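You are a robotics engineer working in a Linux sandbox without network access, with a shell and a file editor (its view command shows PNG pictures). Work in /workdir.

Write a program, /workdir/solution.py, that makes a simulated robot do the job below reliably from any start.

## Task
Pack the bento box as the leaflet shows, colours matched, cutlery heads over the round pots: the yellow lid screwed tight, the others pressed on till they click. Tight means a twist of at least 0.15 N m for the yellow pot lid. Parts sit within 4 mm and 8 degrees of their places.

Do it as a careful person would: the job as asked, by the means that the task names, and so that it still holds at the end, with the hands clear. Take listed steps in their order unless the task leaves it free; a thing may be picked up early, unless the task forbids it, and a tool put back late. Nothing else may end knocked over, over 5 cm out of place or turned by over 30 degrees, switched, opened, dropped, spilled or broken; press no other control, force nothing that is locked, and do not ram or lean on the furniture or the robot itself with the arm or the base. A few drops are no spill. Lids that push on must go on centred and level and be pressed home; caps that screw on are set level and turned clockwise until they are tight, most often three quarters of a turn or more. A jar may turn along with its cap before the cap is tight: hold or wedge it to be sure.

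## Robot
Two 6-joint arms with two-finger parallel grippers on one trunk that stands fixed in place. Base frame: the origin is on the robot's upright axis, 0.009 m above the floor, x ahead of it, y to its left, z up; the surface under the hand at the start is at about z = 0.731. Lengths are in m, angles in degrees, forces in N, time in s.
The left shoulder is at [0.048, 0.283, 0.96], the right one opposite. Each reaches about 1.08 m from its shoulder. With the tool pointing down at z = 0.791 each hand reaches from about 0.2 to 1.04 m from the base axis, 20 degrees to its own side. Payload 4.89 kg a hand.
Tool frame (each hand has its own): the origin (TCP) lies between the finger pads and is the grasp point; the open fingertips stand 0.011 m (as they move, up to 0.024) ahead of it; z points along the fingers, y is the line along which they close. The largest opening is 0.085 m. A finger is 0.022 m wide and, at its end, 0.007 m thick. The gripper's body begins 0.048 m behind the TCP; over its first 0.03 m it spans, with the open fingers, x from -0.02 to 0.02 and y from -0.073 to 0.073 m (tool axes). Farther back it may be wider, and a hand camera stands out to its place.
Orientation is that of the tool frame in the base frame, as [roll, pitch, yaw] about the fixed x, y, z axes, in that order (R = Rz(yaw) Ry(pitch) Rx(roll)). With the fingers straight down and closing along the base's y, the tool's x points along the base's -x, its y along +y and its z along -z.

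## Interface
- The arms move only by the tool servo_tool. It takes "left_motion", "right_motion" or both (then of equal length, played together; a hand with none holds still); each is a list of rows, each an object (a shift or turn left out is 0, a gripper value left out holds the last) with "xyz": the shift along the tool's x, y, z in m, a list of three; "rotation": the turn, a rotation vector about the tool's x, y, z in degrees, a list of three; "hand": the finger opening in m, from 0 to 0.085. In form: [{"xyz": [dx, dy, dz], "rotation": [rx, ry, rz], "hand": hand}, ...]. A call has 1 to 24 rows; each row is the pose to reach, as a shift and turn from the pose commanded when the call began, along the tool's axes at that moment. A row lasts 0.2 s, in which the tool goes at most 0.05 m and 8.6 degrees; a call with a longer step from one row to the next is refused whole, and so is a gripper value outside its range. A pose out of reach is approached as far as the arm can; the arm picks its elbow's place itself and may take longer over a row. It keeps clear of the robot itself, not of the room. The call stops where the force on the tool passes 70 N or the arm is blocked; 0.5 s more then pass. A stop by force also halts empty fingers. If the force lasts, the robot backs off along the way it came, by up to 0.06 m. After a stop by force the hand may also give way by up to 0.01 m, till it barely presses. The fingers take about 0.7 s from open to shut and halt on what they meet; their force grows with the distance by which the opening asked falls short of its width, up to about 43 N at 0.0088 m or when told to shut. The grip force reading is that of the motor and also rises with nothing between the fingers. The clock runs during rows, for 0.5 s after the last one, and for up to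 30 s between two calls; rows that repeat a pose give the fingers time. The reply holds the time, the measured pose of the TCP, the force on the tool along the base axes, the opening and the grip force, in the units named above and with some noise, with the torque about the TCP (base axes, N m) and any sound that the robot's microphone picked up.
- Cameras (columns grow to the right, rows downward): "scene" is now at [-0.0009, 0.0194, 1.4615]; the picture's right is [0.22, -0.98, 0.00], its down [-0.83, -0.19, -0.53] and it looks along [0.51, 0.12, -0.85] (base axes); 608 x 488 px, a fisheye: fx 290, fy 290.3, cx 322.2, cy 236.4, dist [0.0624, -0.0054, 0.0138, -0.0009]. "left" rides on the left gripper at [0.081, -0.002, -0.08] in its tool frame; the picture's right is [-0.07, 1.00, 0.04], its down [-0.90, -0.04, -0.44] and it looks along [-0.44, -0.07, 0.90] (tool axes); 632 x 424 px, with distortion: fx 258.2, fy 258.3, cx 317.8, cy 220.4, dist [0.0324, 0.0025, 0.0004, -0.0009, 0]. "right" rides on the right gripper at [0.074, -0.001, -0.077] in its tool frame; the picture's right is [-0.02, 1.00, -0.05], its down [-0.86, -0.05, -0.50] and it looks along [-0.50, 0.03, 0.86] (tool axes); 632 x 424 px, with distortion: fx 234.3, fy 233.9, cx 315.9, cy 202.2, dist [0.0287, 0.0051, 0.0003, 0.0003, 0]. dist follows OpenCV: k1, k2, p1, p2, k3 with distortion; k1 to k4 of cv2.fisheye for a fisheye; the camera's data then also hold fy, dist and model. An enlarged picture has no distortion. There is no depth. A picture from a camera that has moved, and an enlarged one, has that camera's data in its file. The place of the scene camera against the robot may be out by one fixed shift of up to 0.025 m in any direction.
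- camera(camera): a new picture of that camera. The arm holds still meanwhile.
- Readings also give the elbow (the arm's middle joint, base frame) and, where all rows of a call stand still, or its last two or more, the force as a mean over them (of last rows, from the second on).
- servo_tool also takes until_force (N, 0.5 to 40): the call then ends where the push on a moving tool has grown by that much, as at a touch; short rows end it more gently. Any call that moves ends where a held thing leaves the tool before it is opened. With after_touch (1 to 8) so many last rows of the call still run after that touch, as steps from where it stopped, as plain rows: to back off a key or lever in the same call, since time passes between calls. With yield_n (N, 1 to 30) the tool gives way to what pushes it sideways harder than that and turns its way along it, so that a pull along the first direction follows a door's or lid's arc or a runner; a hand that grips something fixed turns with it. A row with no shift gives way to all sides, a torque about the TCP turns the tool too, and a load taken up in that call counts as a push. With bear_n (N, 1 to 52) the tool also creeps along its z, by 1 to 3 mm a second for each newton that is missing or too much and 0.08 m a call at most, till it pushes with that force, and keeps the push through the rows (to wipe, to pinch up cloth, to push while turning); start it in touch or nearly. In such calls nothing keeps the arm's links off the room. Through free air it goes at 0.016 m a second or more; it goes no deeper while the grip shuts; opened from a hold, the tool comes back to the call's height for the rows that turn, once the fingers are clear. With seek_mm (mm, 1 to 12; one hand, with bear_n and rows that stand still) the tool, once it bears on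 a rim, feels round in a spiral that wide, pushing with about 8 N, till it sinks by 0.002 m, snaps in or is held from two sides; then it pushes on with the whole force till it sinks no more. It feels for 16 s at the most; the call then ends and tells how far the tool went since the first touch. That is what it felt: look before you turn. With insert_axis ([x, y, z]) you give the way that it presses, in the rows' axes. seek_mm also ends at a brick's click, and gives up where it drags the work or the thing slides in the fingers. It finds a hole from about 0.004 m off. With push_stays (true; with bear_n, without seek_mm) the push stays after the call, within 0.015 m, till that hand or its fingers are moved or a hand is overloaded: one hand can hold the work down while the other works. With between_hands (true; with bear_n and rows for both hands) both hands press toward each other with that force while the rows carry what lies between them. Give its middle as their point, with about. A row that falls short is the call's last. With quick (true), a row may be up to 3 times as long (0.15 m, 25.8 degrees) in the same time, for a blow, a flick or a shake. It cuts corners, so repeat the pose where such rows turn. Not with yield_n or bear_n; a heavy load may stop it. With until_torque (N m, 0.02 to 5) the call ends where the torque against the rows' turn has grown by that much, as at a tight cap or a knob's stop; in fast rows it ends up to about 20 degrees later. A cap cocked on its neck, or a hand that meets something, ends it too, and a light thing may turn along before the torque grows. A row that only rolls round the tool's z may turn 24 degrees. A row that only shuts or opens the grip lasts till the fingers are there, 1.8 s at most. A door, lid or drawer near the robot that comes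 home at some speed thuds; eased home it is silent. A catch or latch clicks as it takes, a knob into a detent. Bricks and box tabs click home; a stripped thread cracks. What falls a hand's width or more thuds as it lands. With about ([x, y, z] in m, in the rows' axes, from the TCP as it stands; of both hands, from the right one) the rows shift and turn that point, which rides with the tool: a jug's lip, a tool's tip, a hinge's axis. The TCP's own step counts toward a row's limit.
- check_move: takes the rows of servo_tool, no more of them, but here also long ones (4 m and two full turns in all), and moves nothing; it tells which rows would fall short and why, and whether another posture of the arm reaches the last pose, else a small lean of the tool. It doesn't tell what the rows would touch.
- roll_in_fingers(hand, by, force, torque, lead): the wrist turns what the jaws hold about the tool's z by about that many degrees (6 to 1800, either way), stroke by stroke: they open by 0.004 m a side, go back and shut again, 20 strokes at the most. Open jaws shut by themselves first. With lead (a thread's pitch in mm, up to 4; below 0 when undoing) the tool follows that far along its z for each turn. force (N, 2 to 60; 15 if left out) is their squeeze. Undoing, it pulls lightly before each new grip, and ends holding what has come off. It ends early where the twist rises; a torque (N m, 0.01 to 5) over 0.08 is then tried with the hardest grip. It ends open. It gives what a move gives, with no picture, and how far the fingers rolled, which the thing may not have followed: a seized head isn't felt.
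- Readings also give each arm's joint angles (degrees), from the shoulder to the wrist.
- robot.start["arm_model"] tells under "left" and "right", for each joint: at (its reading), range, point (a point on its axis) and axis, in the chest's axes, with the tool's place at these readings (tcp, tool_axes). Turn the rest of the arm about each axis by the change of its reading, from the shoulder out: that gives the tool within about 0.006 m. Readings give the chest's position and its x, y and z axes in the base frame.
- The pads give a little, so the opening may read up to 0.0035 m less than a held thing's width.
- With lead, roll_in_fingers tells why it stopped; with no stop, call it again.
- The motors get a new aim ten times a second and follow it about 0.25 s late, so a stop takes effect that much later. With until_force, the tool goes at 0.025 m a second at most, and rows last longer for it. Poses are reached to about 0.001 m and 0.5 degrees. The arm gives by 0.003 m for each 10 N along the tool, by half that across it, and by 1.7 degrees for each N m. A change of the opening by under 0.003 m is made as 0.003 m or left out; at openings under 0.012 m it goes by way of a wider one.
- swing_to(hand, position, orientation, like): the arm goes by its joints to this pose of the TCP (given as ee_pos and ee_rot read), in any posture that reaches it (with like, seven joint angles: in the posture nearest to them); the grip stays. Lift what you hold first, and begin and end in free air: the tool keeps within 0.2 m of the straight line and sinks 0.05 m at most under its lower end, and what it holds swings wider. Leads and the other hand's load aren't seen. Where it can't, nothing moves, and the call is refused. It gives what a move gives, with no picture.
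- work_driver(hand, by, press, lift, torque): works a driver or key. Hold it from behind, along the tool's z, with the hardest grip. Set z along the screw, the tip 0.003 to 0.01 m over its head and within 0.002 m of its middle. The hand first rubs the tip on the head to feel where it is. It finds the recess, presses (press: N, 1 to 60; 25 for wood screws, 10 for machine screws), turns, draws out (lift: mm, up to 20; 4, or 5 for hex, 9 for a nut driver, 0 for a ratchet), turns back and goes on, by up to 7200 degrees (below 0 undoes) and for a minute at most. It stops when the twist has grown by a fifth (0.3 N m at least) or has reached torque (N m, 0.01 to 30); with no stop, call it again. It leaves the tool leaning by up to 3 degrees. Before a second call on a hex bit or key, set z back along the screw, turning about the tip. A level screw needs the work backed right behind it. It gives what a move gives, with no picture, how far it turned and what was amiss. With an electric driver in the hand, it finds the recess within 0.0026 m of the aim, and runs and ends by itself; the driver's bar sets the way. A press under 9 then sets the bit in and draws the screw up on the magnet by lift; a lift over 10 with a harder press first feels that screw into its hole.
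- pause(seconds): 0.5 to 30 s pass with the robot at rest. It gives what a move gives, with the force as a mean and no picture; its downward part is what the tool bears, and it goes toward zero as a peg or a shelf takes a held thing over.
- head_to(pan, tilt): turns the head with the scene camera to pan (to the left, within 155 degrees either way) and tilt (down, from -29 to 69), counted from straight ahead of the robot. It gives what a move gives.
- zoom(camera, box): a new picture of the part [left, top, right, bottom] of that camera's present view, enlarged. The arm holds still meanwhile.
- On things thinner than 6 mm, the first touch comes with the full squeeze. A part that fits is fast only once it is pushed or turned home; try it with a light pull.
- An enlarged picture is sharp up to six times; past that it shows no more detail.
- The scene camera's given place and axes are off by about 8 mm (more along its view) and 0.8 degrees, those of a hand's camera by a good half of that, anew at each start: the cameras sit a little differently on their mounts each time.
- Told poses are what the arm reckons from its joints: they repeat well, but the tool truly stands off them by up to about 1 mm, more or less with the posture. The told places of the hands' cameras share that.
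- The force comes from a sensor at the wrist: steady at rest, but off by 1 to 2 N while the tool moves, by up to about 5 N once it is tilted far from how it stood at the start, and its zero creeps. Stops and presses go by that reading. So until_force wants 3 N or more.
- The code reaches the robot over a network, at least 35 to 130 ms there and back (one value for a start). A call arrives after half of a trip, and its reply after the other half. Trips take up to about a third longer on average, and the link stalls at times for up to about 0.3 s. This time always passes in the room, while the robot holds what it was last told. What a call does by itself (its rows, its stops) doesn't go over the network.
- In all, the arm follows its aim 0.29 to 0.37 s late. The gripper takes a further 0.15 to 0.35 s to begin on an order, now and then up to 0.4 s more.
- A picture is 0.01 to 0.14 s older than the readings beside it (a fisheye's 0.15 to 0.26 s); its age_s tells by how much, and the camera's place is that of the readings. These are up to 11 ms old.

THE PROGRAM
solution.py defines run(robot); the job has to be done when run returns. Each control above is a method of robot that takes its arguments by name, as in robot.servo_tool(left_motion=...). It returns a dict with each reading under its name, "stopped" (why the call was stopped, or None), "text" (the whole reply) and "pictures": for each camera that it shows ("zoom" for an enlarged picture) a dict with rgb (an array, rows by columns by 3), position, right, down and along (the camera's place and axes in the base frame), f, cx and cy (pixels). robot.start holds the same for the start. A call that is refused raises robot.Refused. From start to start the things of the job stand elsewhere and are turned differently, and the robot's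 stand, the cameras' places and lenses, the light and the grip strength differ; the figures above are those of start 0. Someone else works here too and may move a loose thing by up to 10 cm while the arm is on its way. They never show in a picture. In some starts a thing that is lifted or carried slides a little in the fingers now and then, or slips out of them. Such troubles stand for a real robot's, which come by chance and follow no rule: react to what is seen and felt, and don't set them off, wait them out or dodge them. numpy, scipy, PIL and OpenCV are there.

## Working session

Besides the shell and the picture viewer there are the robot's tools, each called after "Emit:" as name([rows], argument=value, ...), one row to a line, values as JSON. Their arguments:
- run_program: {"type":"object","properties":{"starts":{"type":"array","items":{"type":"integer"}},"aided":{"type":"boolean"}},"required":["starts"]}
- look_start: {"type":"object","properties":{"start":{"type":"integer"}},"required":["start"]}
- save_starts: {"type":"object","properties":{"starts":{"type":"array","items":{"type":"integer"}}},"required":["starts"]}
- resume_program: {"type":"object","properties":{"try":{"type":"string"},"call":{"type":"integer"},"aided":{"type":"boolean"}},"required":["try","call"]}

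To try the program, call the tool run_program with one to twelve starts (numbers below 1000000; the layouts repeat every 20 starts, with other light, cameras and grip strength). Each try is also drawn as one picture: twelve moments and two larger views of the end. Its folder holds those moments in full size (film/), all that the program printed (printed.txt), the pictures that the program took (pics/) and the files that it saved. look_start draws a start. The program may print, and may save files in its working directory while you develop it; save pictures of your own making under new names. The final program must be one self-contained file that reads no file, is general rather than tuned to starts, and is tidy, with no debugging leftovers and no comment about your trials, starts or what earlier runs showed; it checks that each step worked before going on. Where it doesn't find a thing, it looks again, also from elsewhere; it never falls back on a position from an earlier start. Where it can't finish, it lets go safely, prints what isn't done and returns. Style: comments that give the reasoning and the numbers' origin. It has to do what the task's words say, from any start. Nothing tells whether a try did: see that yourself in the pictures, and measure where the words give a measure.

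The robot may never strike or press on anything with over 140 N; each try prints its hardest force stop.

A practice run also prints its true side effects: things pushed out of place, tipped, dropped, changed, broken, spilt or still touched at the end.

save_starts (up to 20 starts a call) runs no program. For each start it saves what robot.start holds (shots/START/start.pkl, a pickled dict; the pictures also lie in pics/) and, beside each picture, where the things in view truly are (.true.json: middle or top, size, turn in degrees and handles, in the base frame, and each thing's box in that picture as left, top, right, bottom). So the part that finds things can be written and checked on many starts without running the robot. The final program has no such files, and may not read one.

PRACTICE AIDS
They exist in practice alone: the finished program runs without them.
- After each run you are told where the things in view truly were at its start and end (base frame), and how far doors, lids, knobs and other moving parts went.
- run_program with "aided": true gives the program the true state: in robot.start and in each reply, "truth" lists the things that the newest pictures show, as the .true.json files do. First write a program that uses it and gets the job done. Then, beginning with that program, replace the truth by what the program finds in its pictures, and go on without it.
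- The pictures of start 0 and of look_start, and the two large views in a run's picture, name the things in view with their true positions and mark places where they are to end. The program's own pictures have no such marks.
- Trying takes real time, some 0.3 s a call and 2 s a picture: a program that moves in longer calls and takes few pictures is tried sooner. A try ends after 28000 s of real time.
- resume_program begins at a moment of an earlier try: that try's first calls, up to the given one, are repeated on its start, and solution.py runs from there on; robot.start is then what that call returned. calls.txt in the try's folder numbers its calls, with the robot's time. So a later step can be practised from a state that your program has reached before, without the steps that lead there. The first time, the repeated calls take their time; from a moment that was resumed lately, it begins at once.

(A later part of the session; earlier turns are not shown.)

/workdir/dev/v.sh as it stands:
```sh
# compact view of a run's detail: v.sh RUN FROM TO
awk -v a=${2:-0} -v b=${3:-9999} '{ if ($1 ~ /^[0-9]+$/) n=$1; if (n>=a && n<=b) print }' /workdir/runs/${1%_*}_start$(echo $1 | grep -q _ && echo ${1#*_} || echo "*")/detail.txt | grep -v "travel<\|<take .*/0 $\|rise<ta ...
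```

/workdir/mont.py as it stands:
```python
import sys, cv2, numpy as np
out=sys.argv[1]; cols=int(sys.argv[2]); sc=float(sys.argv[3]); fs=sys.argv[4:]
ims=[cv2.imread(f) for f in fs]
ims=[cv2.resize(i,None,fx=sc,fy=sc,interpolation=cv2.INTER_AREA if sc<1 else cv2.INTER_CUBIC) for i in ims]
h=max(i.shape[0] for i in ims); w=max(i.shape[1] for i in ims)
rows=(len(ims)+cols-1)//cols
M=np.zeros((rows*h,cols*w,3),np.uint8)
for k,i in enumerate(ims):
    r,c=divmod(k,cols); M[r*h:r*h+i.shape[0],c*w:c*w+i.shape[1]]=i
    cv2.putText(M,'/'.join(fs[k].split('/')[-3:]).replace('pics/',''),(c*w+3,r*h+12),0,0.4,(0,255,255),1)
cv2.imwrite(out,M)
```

Emit:
run_program(starts=[1,2,3,6,8,29], aided=true)

```text
start 1: the program ran to its end; ended at 965 s after 544 calls; force stops 0; side effects: none; picture: runs/022_start1/film.png
truly, at the start (base frame, m): bento box middle [0.474, 0.026, 0.778], turned 180.0 degrees; ice pack middle [0.309, -0.051, 0.764], turned 1.0 degrees; divider middle [0.425, -0.519, 0.769], turned -48.0 degrees; divider middle [0.398, -0.544, 0.769], turned -48.0 degrees; lettuce tub middle [0.529, -0.24, 0.761], turned 106.0 degrees; mince tub middle [0.33, -0.218, 0.761], turned -40.0 degrees; salsa pot middle [0.618, -0.139, 0.761], turned -33.0 degrees; dressing pot middle [0.389, -0.396, 0.761], turned 44.0 degrees; travel fork middle [0.354, 0.366, 0.746], turned -102.0 degrees; travel spoon middle [0.342, 0.156, 0.746], turned 72.0 degrees; cutlery rest middle [0.481, 0.337, 0.749], turned -97.0 degrees; green tub lid middle [0.648, -0.463, 0.747], turned -33.0 degrees; brown tub lid middle [0.558, -0.367, 0.747], turned -79.0 degrees; red pot lid middle [0.456, -0.109, 0.747], turned 178.0 degrees; yellow pot lid middle [0.417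, -0.309, 0.747], turned -177.0 degrees; bento lid middle [0.631, 0.279, 0.76], turned -100.0 degrees
truly, at the end (base frame, m): bento box middle [0.477, 0.029, 0.778], turned -180.0 degrees; lettuce tub middle [0.537, -0.014, 0.765], turned -180.0 degrees; salsa pot middle [0.418, -0.015, 0.765], turned 58.0 degrees; cutlery rest middle [0.479, 0.029, 0.797], turned -180.0 degrees; red pot lid middle [0.418, -0.015, 0.782], turned 14.0 degrees; bento lid middle [0.477, 0.029, 0.825], turned -180.0 degrees; divider rack middle [0.411, -0.532, 0.751], turned 132.0 degrees
the divider slipped in the fingers; trying again
left: [] calls 544 cpu 28

start 2: the program ran to its end; ended at 943 s after 513 calls; force stops 0; side effects: none; picture: runs/022_start2/film.png
truly, at the start (base frame, m): bento box middle [0.68, 0.01, 0.769], turned -95.0 degrees; ice pack middle [0.539, 0.074, 0.754], turned 163.0 degrees; divider middle [0.487, -0.132, 0.759], turned -4.0 degrees; divider middle [0.496, -0.171, 0.759], turned -4.0 degrees; lettuce tub middle [0.61, -0.198, 0.751], turned 62.0 degrees; mince tub middle [0.81, -0.157, 0.751], turned -109.0 degrees; salsa pot middle [0.734, -0.363, 0.751], turned 89.0 degrees; dressing pot middle [0.72, -0.185, 0.751], turned 103.0 degrees; travel fork middle [0.499, 0.46, 0.736], turned -86.0 degrees; travel spoon middle [0.469, 0.129, 0.736], turned -105.0 degrees; cutlery rest middle [0.569, 0.325, 0.738], turned -99.0 degrees; green tub lid middle [0.512, -0.42, 0.737], turned 51.0 degrees; brown tub lid middle [0.56, -0.298, 0.737], turned 176.0 degrees; red pot lid middle [0.805, -0.439, 0.737], turned 3.0 degrees; yellow pot lid middle [0.723, -0.526, 0.737], turned 158.0 degrees; bento lid middle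 [0.751, 0.329, 0.75], turned 180.0 degrees
truly, at the end (base frame, m): bento box middle [0.683, 0.014, 0.769], turned -95.0 degrees; ice pack middle [0.682, 0.014, 0.758], turned 85.0 degrees; divider middle [0.688, 0.075, 0.758], turned 84.0 degrees; divider middle [0.677, -0.048, 0.758], turned 86.0 degrees; lettuce tub middle [0.733, 0.072, 0.755], turned 85.0 degrees; mince tub middle [0.643, 0.079, 0.755], turned -95.0 degrees; dressing pot middle [0.633, -0.044, 0.755], turned 94.0 degrees; travel fork middle [0.698, 0.012, 0.795], turned -95.0 degrees; travel spoon middle [0.668, 0.015, 0.795], turned -95.0 degrees; cutlery rest middle [0.682, 0.013, 0.789], turned -95.0 degrees; bento lid middle [0.683, 0.014, 0.818], turned -95.0 degrees; divider rack middle [0.497, -0.152, 0.74], turned 176.0 degrees
left: [] calls 513 cpu 32

start 3: the program ran to its end; ended at 917 s after 539 calls; force stops 0; side effects: none; picture: runs/022_start3/film.png
truly, at the start (base frame, m): bento box middle [0.553, -0.025, 0.781], turned -167.0 degrees; ice pack middle [0.385, -0.187, 0.767], turned 164.0 degrees; divider middle [0.602, -0.279, 0.772], turned 105.0 degrees; divider middle [0.638, -0.269, 0.772], turned 105.0 degrees; lettuce tub middle [0.511, -0.275, 0.764], turned -92.0 degrees; mince tub middle [0.385, -0.336, 0.764], turned 157.0 degrees; salsa pot middle [0.643, -0.523, 0.764], turned 115.0 degrees; dressing pot middle [0.72, -0.229, 0.764], turned 30.0 degrees; travel fork middle [0.361, 0.277, 0.749], turned -103.0 degrees; travel spoon middle [0.338, 0.089, 0.749], turned -96.0 degrees; cutlery rest middle [0.425, 0.239, 0.751], turned -100.0 degrees; green tub lid middle [0.376, -0.476, 0.75], turned 119.0 degrees; brown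 tub lid middle [0.66, -0.441, 0.75], turned 24.0 degrees; red pot lid middle [0.469, -0.536, 0.75], turned 130.0 degrees; yellow pot lid middle [0.463, -0.609, 0.75], turned -99.0 degrees; bento lid middle [0.618, 0.205, 0.763], turned 178.0 degrees
truly, at the end (base frame, m): bento box middle [0.556, -0.024, 0.781], turned -167.0 degrees; ice pack middle [0.556, -0.023, 0.771], turned 13.0 degrees; divider middle [0.498, -0.037, 0.771], turned -166.0 degrees; divider middle [0.616, -0.011, 0.771], turned -168.0 degrees; lettuce tub middle [0.625, -0.054, 0.768], turned -167.0 degrees; mince tub middle [0.606, 0.033, 0.768], turned -167.0 degrees; dressing pot middle [0.487, 0.006, 0.768], turned -53.0 degrees; travel fork middle [0.56, -0.038, 0.806], turned -167.0 degrees; travel spoon middle [0.554, -0.01, 0.806], turned -167.0 degrees; cutlery rest middle [0.557, -0.024, 0.801], turned -167.0 degrees; brown tub lid middle [0.606, 0.033, 0.785], turned 13.0 degrees; bento lid middle [0.556, -0.024, 0.829], turned -167.0 degrees; divider rack middle [0.62, -0.274, 0.753], turned -75.0 degrees
left: [] calls 539 cpu 29

start 6: the program ran to its end; ended at 894 s after 527 calls; force stops 0; side effects: none; picture: runs/022_start6/film.png
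truly, at the start (base frame, m): bento box middle [0.564, -0.009, 0.77], turned -90.0 degrees; ice pack middle [0.454, 0.148, 0.756], turned 88.0 degrees; divider middle [0.508, -0.247, 0.761], turned -155.0 degrees; divider middle [0.492, -0.213, 0.761], turned -155.0 degrees; lettuce tub middle [0.603, -0.234, 0.752], turned -93.0 degrees; mince tub middle [0.579, -0.315, 0.752], turned 175.0 degrees; salsa pot middle [0.707, -0.177, 0.752], turned 45.0 degrees; dressing pot middle [0.37, -0.462, 0.752], turned 55.0 degrees; travel fork middle [0.37, 0.03, 0.737], turned 94.0 degrees; travel spoon middle [0.449, 0.419, 0.737], turned 107.0 degrees; cutlery rest middle [0.677, 0.179, 0.74], turned 159.0 degrees; green tub lid middle [0.71, -0.287, 0.738], turned 26.0 degrees; brown tub lid middle [0.436, -0.337, 0.738], turned -151.0 degrees; red pot lid middle [0.649, -0.445, 0.738], turned 166.0 degrees; yellow pot lid middle [0.569, -0.567, 0.738], turned -114.0 degrees; bento lid middle [0.638, 0.421, 0.751], turned 122.0 degrees
truly, at the end (base frame, m): bento box middle [0.57, -0.005, 0.77], turned -91.0 degrees; ice pack middle [0.571, -0.005, 0.76], turned 89.0 degrees; divider middle [0.571, 0.057, 0.76], turned -91.0 degrees; divider middle [0.569, -0.065, 0.76], turned -92.0 degrees; lettuce tub middle [0.616, 0.055, 0.757], turned -91.0 degrees; mince tub middle [0.526, 0.057, 0.757], turned -91.0 degrees; salsa pot middle [0.613, -0.067, 0.757], turned 44.0 degrees; travel fork middle [0.584, -0.004, 0.796], turned -91.0 degrees; travel spoon middle [0.556, -0.004, 0.796], turned -91.0 degrees; cutlery rest middle [0.57, -0.005, 0.79], turned -91.0 degrees; green tub lid middle [0.616, 0.055, 0.774], turned -91.0 degrees; bento lid middle [0.57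, -0.005, 0.818], turned -91.0 degrees; divider rack middle [0.5, -0.23, 0.742], turned 25.0 degrees
the fork is no longer where it was seen; trying again
left: [] calls 527 cpu 27

start 8: the program ran to its end; ended at 982 s after 562 calls; force stops 0; side effects: none; picture: runs/022_start8/film.png
truly, at the start (base frame, m): bento box middle [0.706, -0.012, 0.769], turned -85.0 degrees; ice pack middle [0.538, 0.021, 0.754], turned -3.0 degrees; divider middle [0.643, -0.569, 0.759], turned 92.0 degrees; divider middle [0.682, -0.567, 0.759], turned -88.0 degrees; lettuce tub middle [0.483, -0.189, 0.75], turned -19.0 degrees; mince tub middle [0.556, -0.296, 0.75], turned 81.0 degrees; salsa pot middle [0.753, -0.535, 0.75], turned -82.0 degrees; dressing pot middle [0.535, -0.117, 0.75], turned -11.0 degrees; travel fork middle [0.475, 0.049, 0.735], turned 77.0 degrees; travel spoon middle [0.425, 0.326, 0.735], turned 99.0 degrees; cutlery rest middle [0.499, 0.269, 0.738], turned -92.0 degrees; green tub lid middle [0.507, -0.379, 0.736], turned -17.0 degrees; brown tub lid middle [0.503, -0.532, 0.736], turned -93.0 degrees; red pot lid middle [0.712, -0.399, 0.736], turned -109.0 degrees; yellow pot lid middle [0.721, -0.284, 0.736], turned 34.0 degrees; bento lid middle [0.68, 0.31, 0.749], turned -94.0 degrees
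truly, at the end (base frame, m): bento box middle [0.711, -0.01, 0.769], turned -85.0 degrees; ice pack middle [0.712, -0.009, 0.758], turned -85.0 degrees; lettuce tub middle [0.751, 0.057, 0.755], turned -85.0 degrees; mince tub middle [0.659, 0.049, 0.755], turned -85.0 degrees; dressing pot middle [0.672, -0.077, 0.755], turned -11.0 degrees; travel fork middle [0.727, -0.009, 0.795], turned -85.0 degrees; cutlery rest middle [0.712, -0.01, 0.789], turned -85.0 degrees; red pot lid middle [0.763, -0.068, 0.773], turned -104.0 degrees; yellow pot lid middle [0.672, -0.077, 0.773], turned -179.0 degrees; bento lid middle [0.711, -0.01, 0.818], turned 95.0 degrees; divider rack middle [0.662, -0.568, 0.74], turned -88.0 degrees
the fingers did not get round the cutlery rest; trying again
the fingers did not get round the cutlery rest; trying again
the spoon is no longer where it was seen; trying again
left: [] calls 562 cpu 43

start 29: the program ran to its end; ended at 1076 s after 603 calls; force stops 0; side effects: none; picture: runs/022_start29/film.png
truly, at the start (base frame, m): bento box middle [0.649, -0.123, 0.771], turned -98.0 degrees; ice pack middle [0.48, 0.03, 0.758], turned -161.0 degrees; divider middle [0.463, -0.553, 0.763], turned -74.0 degrees; divider middle [0.431, -0.562, 0.763], turned -74.0 degrees; lettuce tub middle [0.784, -0.225, 0.755], turned -91.0 degrees; mince tub middle [0.699, -0.356, 0.755], turned -72.0 degrees; salsa pot middle [0.442, -0.354, 0.755], turned -75.0 degrees; dressing pot middle [0.705, -0.429, 0.755], turned 114.0 degrees; travel fork middle [0.459, -0.161, 0.742], turned -115.0 degrees; travel spoon middle [0.478, 0.338, 0.742], turned -81.0 degrees; cutlery rest middle [0.53, 0.232, 0.744], turned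 -116.0 degrees; green tub lid middle [0.519, -0.319, 0.743], turned 10.0 degrees; brown tub lid middle [0.541, -0.406, 0.743], turned -79.0 degrees; red pot lid middle [0.863, -0.432, 0.743], turned -157.0 degrees; yellow pot lid middle [0.593, -0.595, 0.743], turned -141.0 degrees; bento lid middle [0.736, 0.219, 0.754], turned -123.0 degrees
truly, at the end (base frame, m): bento box middle [0.656, -0.123, 0.771], turned -97.0 degrees; ice pack middle [0.657, -0.123, 0.762], turned -97.0 degrees; divider middle [0.664, -0.07, 0.762], turned 84.0 degrees; divider middle [0.65, -0.176, 0.762], turned 83.0 degrees; lettuce tub middle [0.702, -0.074, 0.759], turned -97.0 degrees; salsa pot middle [0.689, -0.182, 0.759], turned -83.0 degrees; dressing pot middle [0.611, -0.173, 0.759], turned 144.0 degrees; travel fork middle [0.459, -0.161, 0.742], turned -115.0 degrees; travel spoon middle [0.478, 0.338, 0.742], turned -81.0 degrees; cutlery rest middle [0.528, 0.233, 0.744], turned -116.0 degrees; green tub lid middle [0.702, -0.074, 0.775], turned 83.0 degrees; brown tub lid middle [0.623, -0.064, 0.774], turned 84.0 degrees; red pot lid middle [0.689, -0.182, 0.775], turned -119.0 degrees; yellow pot lid middle [0.611, -0.173, 0.775], turned -57.0 degrees; bento lid middle [0.736, 0.219, 0.754], turned -123.0 degrees; divider rack middle [0.447, -0.558, 0.746], turned 106.0 degrees
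the box is not where it was; trying again
the fingers did not get round the red lid; trying again
the box is not where it was; trying again
the box is not where it was; trying again
the box is not where it was; trying again
gave up: the box is not where it was
left: [['cutlery rest'], ['spoon', 'fork'], ['box lid']] calls 603 cpu 52
```

```bash
cd /workdir; python3 dev/sum.py 022 | grep "^##\|^!!\|scale\|NUDG\|SEEK\|LOW\|seen\|NO\|room -\|room [0-4]\.\|yellow\|box lid" | cut -c1-250
```

```text
## 022_start1
scale 1.0117 table 0.7410  15
!!!! 120 the divider slipped in the fingers; trying again
   125 divider room 3.2 | held 0.41/0.83 seen [-5.8 0.4 4.9] tilt 0.1 true [-6.3 -0.6 4.5] 0 | [-0.3 -0.0 -0.3] | insp 1.00 0.4 0.5
   152 dressing pot room 32.5 | held 0.93/0.93 seen [0.8 -0.0 0.6] tilt 0.1 true [1.7 -0.1 0.1] 0 | [-0.1 -0.4 0.6] | insp 1.00 -0.2 -0.3
   254 yellow lid room 7.2 | held 0.97/0.97 | [0.1 0.4 -4.4] | h4.5 | h3.2 | h2.1 | h0.9 | h0.4 | T0.24ok | insp 1.00 0.1 0.5
   321 green lid room 70.0 | held 0.93/0.93 | NUDGES 1 [-0.1 0.7 -1.4] | h1.3 | snap['30'] | insp 1.00 0.2 0.0
   429 cutlery rest room 14.1 | held 0.39/0.96 seen [0.6 -0.1 7.8] tilt 0.3 true [0.3 -0.6 8.0] 0 | [-0.9 -0.3 -1.3] | insp 0.91 -2.5 0.1
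   454 fork room 133.9 | held 0.98/0.98 | NUDGES 3 [1.7 0.1 -1.2] | insp 0.91 1.1 0.3
   487 spoon room -8.4 | held 0.85/0.93 | [0.4 0.1 -0.7] | insp 0.88 0.7 0.3
   516 box lid room 109.4 | held 0.67/0.70 | [-0.4 0.0 -1.8] | h2.6 | snap['30'] | insp 0.80 -0.1 0.2
!!!! 544 left: [] calls 544 cpu 28
## 022_start2
scale 1.0569 table 0.7306  15
   206 mince tub room 4.7 | held 0.97/0.97 | [-0.0 0.1 0.6] | insp 1.00 0.4 0.1
   267 yellow lid room 128.9 | held 1.00/1.00 | [-0.4 0.1 -5.1] | h4.2 | h3.3 | h1.8 | h0.5 | h0.4 | T0.24ok | insp 1.00 1.4 0.8
   485 box lid room 116.3 | held 0.68/0.68 | [0.1 -1.1 -1.2] | h2.8 | snap['30'] | insp 0.95 -0.6 0.7
!!!! 513 left: [] calls 513 cpu 32
## 022_start29
scale 0.9237 table 0.7376  15
   48 ice pack room 53.9 | LOW 57 fit find_box box 0.66 | held 0.65/0.73 seen [0.2 -0.3 -4.2] tilt 0.4 true [0.2 0.4 -0.6] 1 | NUDGES 1 [-0.5 1.0 -4.3] | LOW 70 fit find_box box 0.54 | LOW 74 fit find_box box 0.54
!!!! 76 the box is not where it was; trying again
   84 ice pack room 50.7 | LOW 87 fit take ice pack 0.67 | held 0.71/0.80 seen [2.5 -0.1 -3.4] tilt 1.4 true [1.0 0.6 -4.0] 0 | [0.3 -0.4 -1.1] | insp 0.77 -0.8 -0.2
   110 divider room 4.5 | held 1.00/1.00 | [0.2 -0.6 -0.7] | insp 0.89 -0.5 0.2
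   138 divider room 26.1 | held 0.83/0.83 seen [-0.3 0.1 -0.0] tilt 0.2 true [-1.7 -0.2 -0.3] 0 | [0.2 -0.4 -0.7] | insp 1.00 -0.9 0.1
   268 yellow lid room 96.0 | held 1.00/1.00 | [-0.4 0.1 -4.8] | h4.5 | h3.6 | h2.3 | h1.3 | h0.1 | T0.24ok | insp 1.00 1.2 -0.3
   334 green lid room 9.2 | held 0.86/0.86 | NUDGES 4 False off [-1.6 -0.4 -7.7] | held 0.89/0.89 | SEEK | [-0.5 -4.3 -2.0] | h1.3 | snap['30'] | insp 0.84 -0.4 0.1
   389 brown lid room 77.1 | held 0.89/0.89 | NUDGES 4 False off [-1.7 0.1 -7.4] | held 0.89/0.89 | SEEK | [0.4 0.8 -2.4] | h1.4 | snap['30'] | insp 1.00 -0.8 -0.0
   445 red lid room -19.4
!!!! 449 the fingers did not get round the red lid; trying again
   455 red lid room -19.5 | held 1.00/1.00 | [0.2 0.5 -1.3] | h1.2 | snap['30'] | insp 1.00 0.3 0.1
   491 cutlery rest room 7.5 | LOW 500 fit find_box box 0.55 | LOW 504 fit find_box box 0.55 | [-0.7 -0.0 -0.1]
!!!! 514 the box is not where it was; trying again
   520 cutlery rest room 7.0 | LOW 523 fit take cutlery rest 0.46 | LOW 529 fit find_box box 0.56 | LOW 533 fit find_box box 0.56 | [0.4 0.0 0.2]
!!!! 543 the box is not where it was; trying again
   549 cutlery rest room 6.9 | LOW 552 fit take cutlery rest 0.47 | LOW 558 fit find_box box 0.55 | LOW 562 fit find_box box 0.56 | [0.5 0.3 -0.1]
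!!!! 572 the box is not where it was; trying again
   578 cutlery rest room 7.4 | LOW 581 fit take cutlery rest 0.46 | LOW 587 fit find_box box 0.55 | LOW 591 fit find_box box 0.55 | [-0.3 -0.1 -0.1]
!!!! 601 gave up: the box is not where it was
!!!! 603 left: [['cutlery rest'], ['spoon', 'fork'], ['box lid']] calls 603 cpu 52
## 022_start3
scale 1.0362 table 0.7433  15
   269 yellow lid room 56.3 | held 1.00/1.00 | [0.2 -0.1 -4.2] | h3.5 | h2.3 | h1.3 | h0.2 | T0.24ok | insp 1.00 0.5 1.0
   330 brown lid room 70.3 | held 0.86/0.86 | NUDGES 4 False off [-0.8 0.2 -5.4] | held 0.80/0.84 | [0.0 -0.6 -1.5] | h1.3 | snap['30'] | insp 1.00 0.1 0.1
   444 fork room 88.7 | held 0.97/0.97 | NUDGES 3 [1.3 -0.4 -1.3] | insp 0.91 1.1 0.5
   477 spoon room 37.4 | held 0.90/0.95 | NUDGES 3 [1.4 -0.1 -1.4] | insp 0.84 1.4 -0.2
   510 box lid room 44.1 | held 0.74/0.74 | [0.3 0.5 -2.8] | h3.3 | snap['52'] | insp 0.72 -2.4 -0.6
!!!! 539 left: [] calls 539 cpu 29
## 022_start6
scale 1.0383 table 0.7325  15
   103 divider room 29.5 | held 0.95/0.95 | NUDGES 4 [-1.4 0.1 -0.3] | insp 1.00 -0.2 0.3
   239 yellow lid room 54.1 | held 1.00/1.00 | [0.4 0.1 -4.0] | h3.5 | h2.5 | h1.2 | h0.3 | T0.24ok | insp 1.00 0.4 0.3
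   404 cutlery rest room 0.4 | held 0.99/0.99 | [-0.3 0.1 -0.7] | insp 0.96 -0.5 0.2
   459 fork room 30.6 | LOW 462 fit take fork 0.04
!!!! 462 the fork is no longer where it was seen; trying again
   499 box lid room 171.2 | held 0.70/0.70 | [0.1 -0.0 -1.5] | h2.9 | snap['30'] | insp 0.97 0.2 0.1
!!!! 527 left: [] calls 527 cpu 27
## 022_start8
scale 1.0718 table 0.7301  15
   76 divider room 13.4 | held 0.96/0.96 | NUDGES 3 [2.0 0.5 -0.6] | insp 1.00 -2.0 0.5
   108 divider room 30.2 | held 1.00/1.00 | NUDGES 1 [-0.1 1.4 -0.6] | insp 0.89 -0.6 0.6
   275 yellow lid room 70.1 | held 1.00/1.00 | [-0.0 0.1 -5.3] | h4.7 | h3.5 | h2.2 | h0.9 | h0.1 | T0.24ok | insp 1.00 -0.2 0.1
!!!! 419 the fingers did not get round the cutlery rest; trying again
!!!! 432 the fingers did not get round the cutlery rest; trying again
   439 cutlery rest room 4.8 | held 0.99/0.99 | [0.0 -0.7 -0.3] | insp 0.93 0.4 0.6
!!!! 497 the spoon is no longer where it was seen; trying again
   533 box lid room 123.7 | held 0.63/0.63 | [-0.4 -0.0 -1.2] | h2.6 | snap['30'] | insp 1.00 -0.2 0.2
!!!! 562 left: [] calls 562 cpu 43
```

```bash
cd /workdir && python3 mont.py tmp/a.png 2 1.0 runs/022_start29/dbg/070.jpg runs/022_start29/dbg/500.jpg runs/022_start29/dbg/523.jpg runs/022_start8/dbg/416.jpg; sh dev/v.sh 022_8 411 444 | cut -c1-190; grep leaflet runs/022_start29/detail.txt;  sh dev/v.sh 022_29 445 463 | cut -c1-170
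```

```text
 411 search cutlery rest [0.97 0.97 0.54 0.42] [499.3 270.0 729.9] -92.1
 413 search cutlery rest [0.98 0.98 0.55 0.42] [499.2 269.8 729.9] -92.1
== approach cutlery rest [499.2 269.8 730.1] -92.1 merit 7.1 room 9.3
 416 fit take cutlery rest 0.99 d [-0.0 0.2 -0.2] [0.0 0.0 -0.0] at [499.5 269.8 729.9] -92.1
418 l fingers<grips<take 2 p [499.7 269.8 759.3] [-180.0 -0.1 -92.1] F [0.6 -0.7 -0.2] T [0.11 0.07 0.02] w 50.8/21 
!!!! 419 the fingers did not get round the cutlery rest; trying again
420 l move<rise<withdraw 5 p [499.6 269.9 773.5] [-179.9 -0.1 -92.1] F [0.5 -0.6 -1.0] T [0.07 0.03 0.00] w 70.4/0 
421 l move<rise<withdraw 7 p [499.7 269.6 851.4] [-179.9 -0.1 -92.1] F [0.9 -1.0 -1.1] T [0.13 0.10 0.00] w 70.4/0 
 424 search cutlery rest [0.95 0.95 0.56 0.30] [499.6 269.4 730.1] -92.2
 426 search cutlery rest [0.93 0.93 0.56 0.30] [499.9 269.1 730.1] -92.2
== approach cutlery rest [499.9 269.1 730.1] -92.2 merit 7.1 room 9.3
 429 fit take cutlery rest 0.95 d [-0.2 -0.3 -0.2] [0.0 0.0 -0.0] at [499.6 269.3 729.9] -92.3
431 l fingers<grips<take 2 p [500.7 269.0 759.5] [-179.9 0.3 87.9] F [0.6 -0.6 -0.6] T [0.06 0.04 0.02] w 50.8/21 
!!!! 432 the fingers did not get round the cutlery rest; trying again
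433 l move<rise<withdraw 5 p [500.2 268.9 773.9] [-179.9 0.3 87.9] F [0.7 -0.2 -1.2] T [0.03 0.07 0.00] w 70.4/0 
434 l move<rise<withdraw 7 p [500.0 268.8 851.1] [-179.9 0.3 87.9] F [0.3 -0.6 -1.2] T [0.07 0.02 -0.01] w 70.4/0 
 437 search cutlery rest [0.97 0.97 0.55 0.55] [500.8 269.9 729.9] -92.0
 439 search cutlery rest [0.98 0.98 0.52 0.52] [500.8 269.3 730.1] -92.0
== approach cutlery rest [500.8 269.3 730.1] -92.0 merit 7.0 room 4.8
 442 fit take cutlery rest 0.99 d [-0.4 -0.1 -0.1] [0.0 0.0 -0.0] at [500.7 269.7 730.0] -92.0
444 l fingers<grips<take 2 p [501.6 285.4 751.9] [-179.9 0.1 -92.3] F [1.1 -1.1 -0.5] T [0.17 0.11 0.00] w 58.0/35 
leaflet ('[812.6 -388.6 741.6]', '[890.9 55.4 741.6]')
 445 search red lid [1.00] [861.8 -431.5 737.5] -0.0
== approach red lid [861.8 -431.5 737.6] -0.0 merit -15.8 room -19.4
447 r feel<take 16 p [862.1 -431.0 792.9] [-179.9 0.0 -179.9] F [0.6 0.6 0.1] T [-0.09 0.09 0.00] w 61.2/0 stopped in row 14 
 448 fit take red lid 1.00 d [0.0 -0.6 -0.2] [0.0 0.0 0.0] at [861.8 -432.1 737.4] -0.0
!!!! 449 the fingers did not get round the red lid; trying again
450 r move<rise<withdraw 5 p [862.1 -431.1 808.1] [-179.9 -0.1 -179.9] F [0.7 0.2 -0.4] T [-0.04 0.10 0.00] w 61.2/0 
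451 r move<rise<withdraw 4 p [862.0 -430.8 848.4] [-179.9 -0.1 -179.9] F [0.5 0.4 -0.2] T [-0.05 0.08 0.01] w 61.2/0 
 453 search red lid [1.00] [861.9 -431.8 737.5] -0.0
 455 search red lid [1.00] [861.6 -431.5 737.5] -0.0
== approach red lid [861.6 -431.5 737.6] -0.0 merit -16.0 room -19.5
 458 fit take red lid 1.00 d [0.3 -0.0 -0.2] [0.0 0.0 0.0] at [861.9 -431.5 737.4] -0.0
460 r fingers<grips<take 2 p [861.8 -431.6 762.3] [-179.7 0.2 134.9] F [0.7 -0.1 1.1] T [-0.02 0.13 0.01] w 49.2/40 
461 r move<rise<lift 5 p [861.6 -431.2 782.1] [-179.7 0.2 134.9] F [-0.1 0.3 -0.4] T [-0.06 0.01 0.00] w 49.2/40 
462 r move<lift 11 p [774.1 -416.6 839.0] [-179.7 0.2 134.9] F [0.8 0.1 -0.2] T [-0.01 0.12 0.01] w 49.2/40 
```

View /workdir/tmp/a.png

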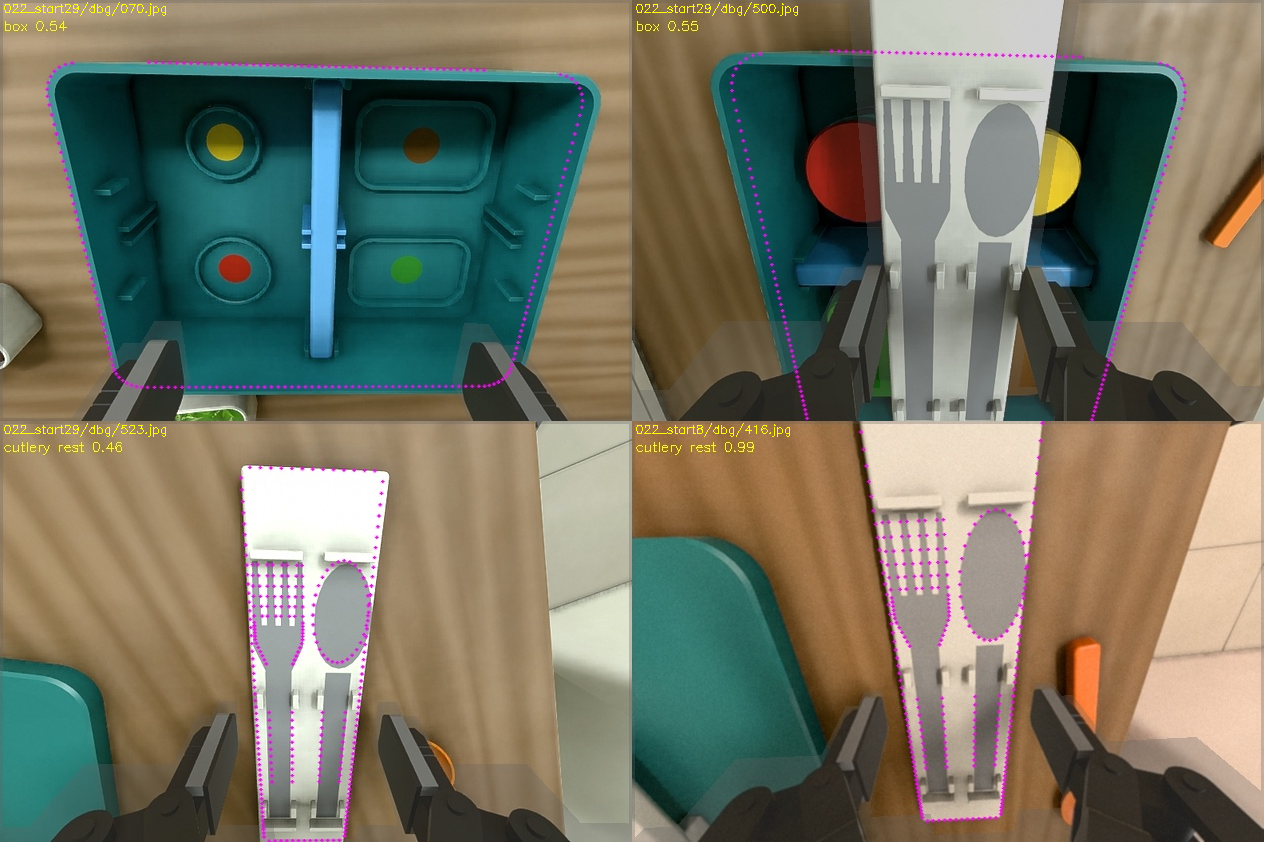

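```bash
cd /workdir && for s in 29 1 2 3 6 8; do grep "feel<touch_floor" runs/022_start$s/detail.txt | grep stopped | sed 's/.* \([lr]\) feel.* p \[\([^]]*\)\].*/\1 \2/' | tr '\n' ';'; echo; done; sh dev/v.sh 022_29 190 420 | grep "tub\|lower\|set_in" | grep -v "search\|held\|move<\|take\|approach" | cut -c1-150; sh dev/v.sh 022_3 338 363 | grep "tub\|lower\|find_box\|== held" | grep -v "move<" | cut -c1-150
```

```text
l 656.9 -118.9 770.4;r 643.8 -123.7 765.0;
l 473.3 25.4 768.9;r 470.8 27.1 768.8;
l 676.0 10.8 758.3;r 676.4 8.8 758.5;
l 555.3 -26.9 772.0;r 549.6 -18.0 771.2;
l 561.8 -9.1 760.5;r 560.2 -7.7 760.4;
l 703.4 -9.7 757.6;r 704.1 -12.3 758.1;
202 r feel<lower<set_in 17 p [600.7 -173.9 798.9] [-179.8 -0.1 171.7] F [0.0 -0.1 0.6] T [0.01 0.00 0.01] w 34.8/18 
203 r feel<lower<set_in 8 p [600.8 -173.7 790.2] [-179.8 -0.1 171.7] F [0.1 0.1 0.9] T [-0.01 -0.01 0.00] w 34.8/18 stopped in row 8 (
== lower dressing pot True off [-0.3 -0.1 0.6] [0.2 0.2 0.2]
==== state 211 left [['lettuce tub', 'mince tub']] cpu 45
228 r feel<lower<set_in 17 p [617.0 -66.4 797.5] [-179.9 0.0 -97.9] F [0.3 0.0 -0.6] T [0.00 0.03 0.01] w 44.0/19 
229 r feel<lower<set_in 8 p [616.9 -66.3 788.9] [-179.9 0.0 -97.9] F [0.2 0.7 0.9] T [-0.05 0.06 0.00] w 44.0/20 stopped in row 8 (
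== lower mince tub True off [0.3 -0.0 -0.1] [0.1 -0.0 -0.2]
230 r feel<set_in 4 p [618.1 -66.2 789.2] [179.9 0.0 -98.0] F [-0.8 0.5 -1.1] T [-0.01 0.07 -0.01] w 44.0/19 
 238 fit inspect mince tub 1.00 d [0.1 0.0 0.0] [0.0 0.0 -0.0] at [617.1 -65.9 741.3] -98.4
==== state 238 left [['lettuce tub']] cpu 45
254 r feel<lower<set_in 17 p [696.0 -78.3 800.8] [-179.9 0.1 -98.1] F [0.5 0.1 0.2] T [-0.02 0.07 0.01] w 44.4/19 
255 r feel<lower<set_in 8 p [696.3 -78.0 791.9] [-179.9 0.1 -98.1] F [0.1 -0.1 0.9] T [0.03 0.01 0.00] w 44.4/19 stopped in row 8 (
== lower lettuce tub True off [0.3 -0.3 0.3] [0.1 -0.1 -0.1]
256 r feel<set_in 5 p [694.3 -77.7 793.1] [-179.8 0.2 -98.0] F [1.4 -0.1 -0.5] T [0.02 -0.03 0.02] w 44.4/18 
 264 fit inspect lettuce tub 1.00 d [-0.2 -0.7 0.0] [0.0 0.0 0.2] at [695.6 -76.9 741.3] -98.0
282 r feel<lower<set_in 9 p [601.2 -173.5 806.1] [179.9 0.3 171.8] F [-0.1 0.3 -0.6] T [-0.05 -0.01 0.00] w 41.6/40 
283 r feel<lower<set_in 10 p [601.4 -173.6 799.5] [179.9 0.3 171.8] F [0.6 0.2 0.9] T [-0.05 0.12 0.01] w 41.6/40 stopped in row 7 (
== lower yellow lid True off [-0.4 0.1 -4.8] [-0.1 -0.2 0.0]
 343 fit sight lettuce tub 0.96 d [0.1 0.5 0.0] [0.0 0.0 -0.0] at [697.5 -76.7 741.3] -98.1
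348 r feel<lower<set_in 9 p [698.3 -76.4 818.7] [180.0 0.2 -98.2] F [0.3 0.8 -0.3] T [-0.11 0.05 -0.01] w 51.2/39 stopped in row 8 (
349 r feel<lower<set_in 18 p [697.6 -76.6 801.1] [-179.8 0.2 -98.2] F [0.1 0.0 1.3] T [0.00 -0.03 0.02] w 51.2/39 stopped in row 15 
351 r feel<lower<set_in 9 p [697.3 -76.6 801.0] [-179.9 0.2 -98.2] F [-0.1 0.3 1.3] T [-0.03 -0.12 -0.01] w 51.2/40 stopped in row 6 (
353 r feel<lower<set_in 9 p [698.6 -76.5 800.9] [-179.6 0.3 -98.3] F [0.4 0.8 0.5] T [-0.07 -0.01 -0.01] w 51.2/40 stopped in row 6 (
355 r feel<lower<set_in 9 p [698.1 -78.0 802.9] [179.9 -0.2 -97.7] F [0.3 0.0 1.4] T [0.01 0.08 0.00] w 51.2/40 stopped in row 5 (
357 r feel<lower<set_in 10 p [698.4 -75.1 803.0] [179.9 -0.2 -97.7] F [-0.1 0.3 0.9] T [-0.04 0.00 0.00] w 51.2/40 stopped in row 6 (
== lower green lid False off [-1.6 -0.4 -7.7] [-0.1 0.2 -0.4]
 360 fit sight lettuce tub 0.92 d [0.4 -0.1 0.0] [0.0 0.0 0.1] at [699.5 -76.8 741.3] -98.6
365 r feel<lower<set_in 9 p [699.9 -77.2 807.1] [-179.9 0.0 -98.5] F [0.3 0.3 0.5] T [-0.05 0.06 0.00] w 51.2/40 
366 r feel<lower<set_in 10 p [700.1 -76.7 801.0] [-179.6 0.2 -98.7] F [0.2 0.4 1.0] T [-0.02 -0.04 -0.01] w 51.2/40 stopped in row 8 (
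367 r bear<lower<set_in 8 {'bear_n': 8, 'seek_mm': 4} p [704.2 -77.0 797.4] [-179.5 0.3 -98.5] F [-3.8 1.9 8.1] T [-0.02 0.04 -0.05] w 51.2/40 the rig
== lower green lid True off [-0.5 -4.3 -2.0] [0.5 -0.2 0.0]
 399 fit sight mince tub 1.00 d [0.3 0.2 0.0] [0.0 0.0 -0.2] at [629.8 -66.6 741.3] -98.8
404 r feel<lower<set_in 9 p [630.0 -66.9 816.9] [-179.9 0.2 -98.6] F [0.2 0.0 -0.6] T [0.00 0.04 -0.01] w 50.8/39 stopped in row 9 (
405 r feel<lower<set_in 17 p [630.0 -66.6 800.7] [179.9 0.3 -98.5] F [0.6 0.6 0.6] T [0.01 0.10 0.09] w 50.8/40 stopped in row 14 
407 r feel<lower<set_in 9 p [629.2 -66.3 801.0] [179.9 0.3 -98.5] F [1.0 0.3 0.4] T [0.04 0.13 0.06] w 50.8/40 stopped in row 6 (
409 r feel<lower<set_in 9 p [631.1 -66.3 802.0] [180.0 -0.2 -98.6] F [0.3 -0.2 1.0] T [0.02 0.05 0.02] w 50.8/39 stopped in row 4 (
411 r feel<lower<set_in 10 p [629.8 -67.9 802.0] [-180.0 0.0 -98.5] F [1.0 0.7 1.3] T [0.02 0.17 0.00] w 50.8/40 stopped in row 6 (
413 r feel<lower<set_in 10 p [630.0 -65.0 802.1] [-180.0 -0.1 -98.5] F [0.3 0.5 0.8] T [-0.04 0.06 0.01] w 50.8/40 stopped in row 5 (
== lower brown lid False off [-1.7 0.1 -7.4] [-0.0 0.2 -0.1]
 416 fit sight mince tub 0.95 d [0.1 -0.2 0.0] [0.0 0.0 -0.0] at [627.2 -65.9 741.3] -98.2
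 339 fit find_box box 0.81 d [-0.1 0.5 0.0] [0.0 0.0 -0.0] at [554.6 -23.8 743.4] -167.2
 339 fit sight mince tub 0.93 d [0.6 0.3 0.0] [0.0 0.0 -0.1] at [603.6 33.2 747.5] -167.4
== held brown lid seen [0.2 0.3 0.1] tilt 0.1 true [-0.7 0.6 -0.6] 0
344 r feel<lower<set_in 10 p [603.7 32.9 816.1] [-180.0 0.1 -167.7] F [0.8 0.0 1.2] T [0.01 0.11 0.01] w 57.1/29 
345 r feel<lower<set_in 11 p [603.6 32.8 808.9] [179.7 0.1 -167.7] F [0.9 0.1 1.4] T [-0.04 0.12 0.01] w 57.1/30 stopped in row 8 (
347 r feel<lower<set_in 9 p [602.5 33.5 809.5] [-179.8 0.0 -167.7] F [0.0 0.3 2.9] T [-0.07 -0.02 0.02] w 57.1/30 stopped in row 5 (
349 r feel<lower<set_in 9 p [603.7 32.2 809.3] [-179.8 0.0 -167.2] F [0.7 0.4 0.8] T [-0.07 0.07 -0.01] w 57.1/30 stopped in row 6 (
351 r feel<lower<set_in 9 p [602.1 32.3 809.3] [-179.8 0.0 -167.2] F [1.9 0.5 0.7] T [-0.04 0.12 0.01] w 57.1/30 stopped in row 6 (
353 r feel<lower<set_in 9 p [604.1 33.3 809.1] [-179.8 0.0 -167.2] F [0.6 0.3 1.5] T [-0.07 0.14 0.01] w 57.1/30 stopped in row 6 (
== lower brown lid False off [-0.8 0.2 -5.4] [0.1 0.0 -0.2]
 356 fit find_box box 0.82 d [0.0 -0.3 0.2] [0.0 0.0 -0.0] at [554.5 -23.5 743.5] -167.2
 356 fit sight mince tub 0.98 d [-0.2 0.0 0.0] [0.0 0.0 0.1] at [603.7 33.5 747.5] -167.4
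== held brown lid seen [-0.3 0.1 0.0] tilt 0.1 true [-0.5 -0.2 -1.1] 0
361 r feel<lower<set_in 10 p [603.4 32.9 816.2] [-179.9 0.1 -167.2] F [1.0 -0.6 1.6] T [0.05 0.12 0.02] w 57.1/30 
362 r feel<lower<set_in 11 p [603.4 32.5 805.3] [180.0 0.0 -167.2] F [1.6 0.5 3.2] T [-0.07 0.21 0.01] w 57.1/30 stopped in row 11 
== lower brown lid True off [0.0 -0.6 -1.5] [-0.1 0.0 -0.1]
```

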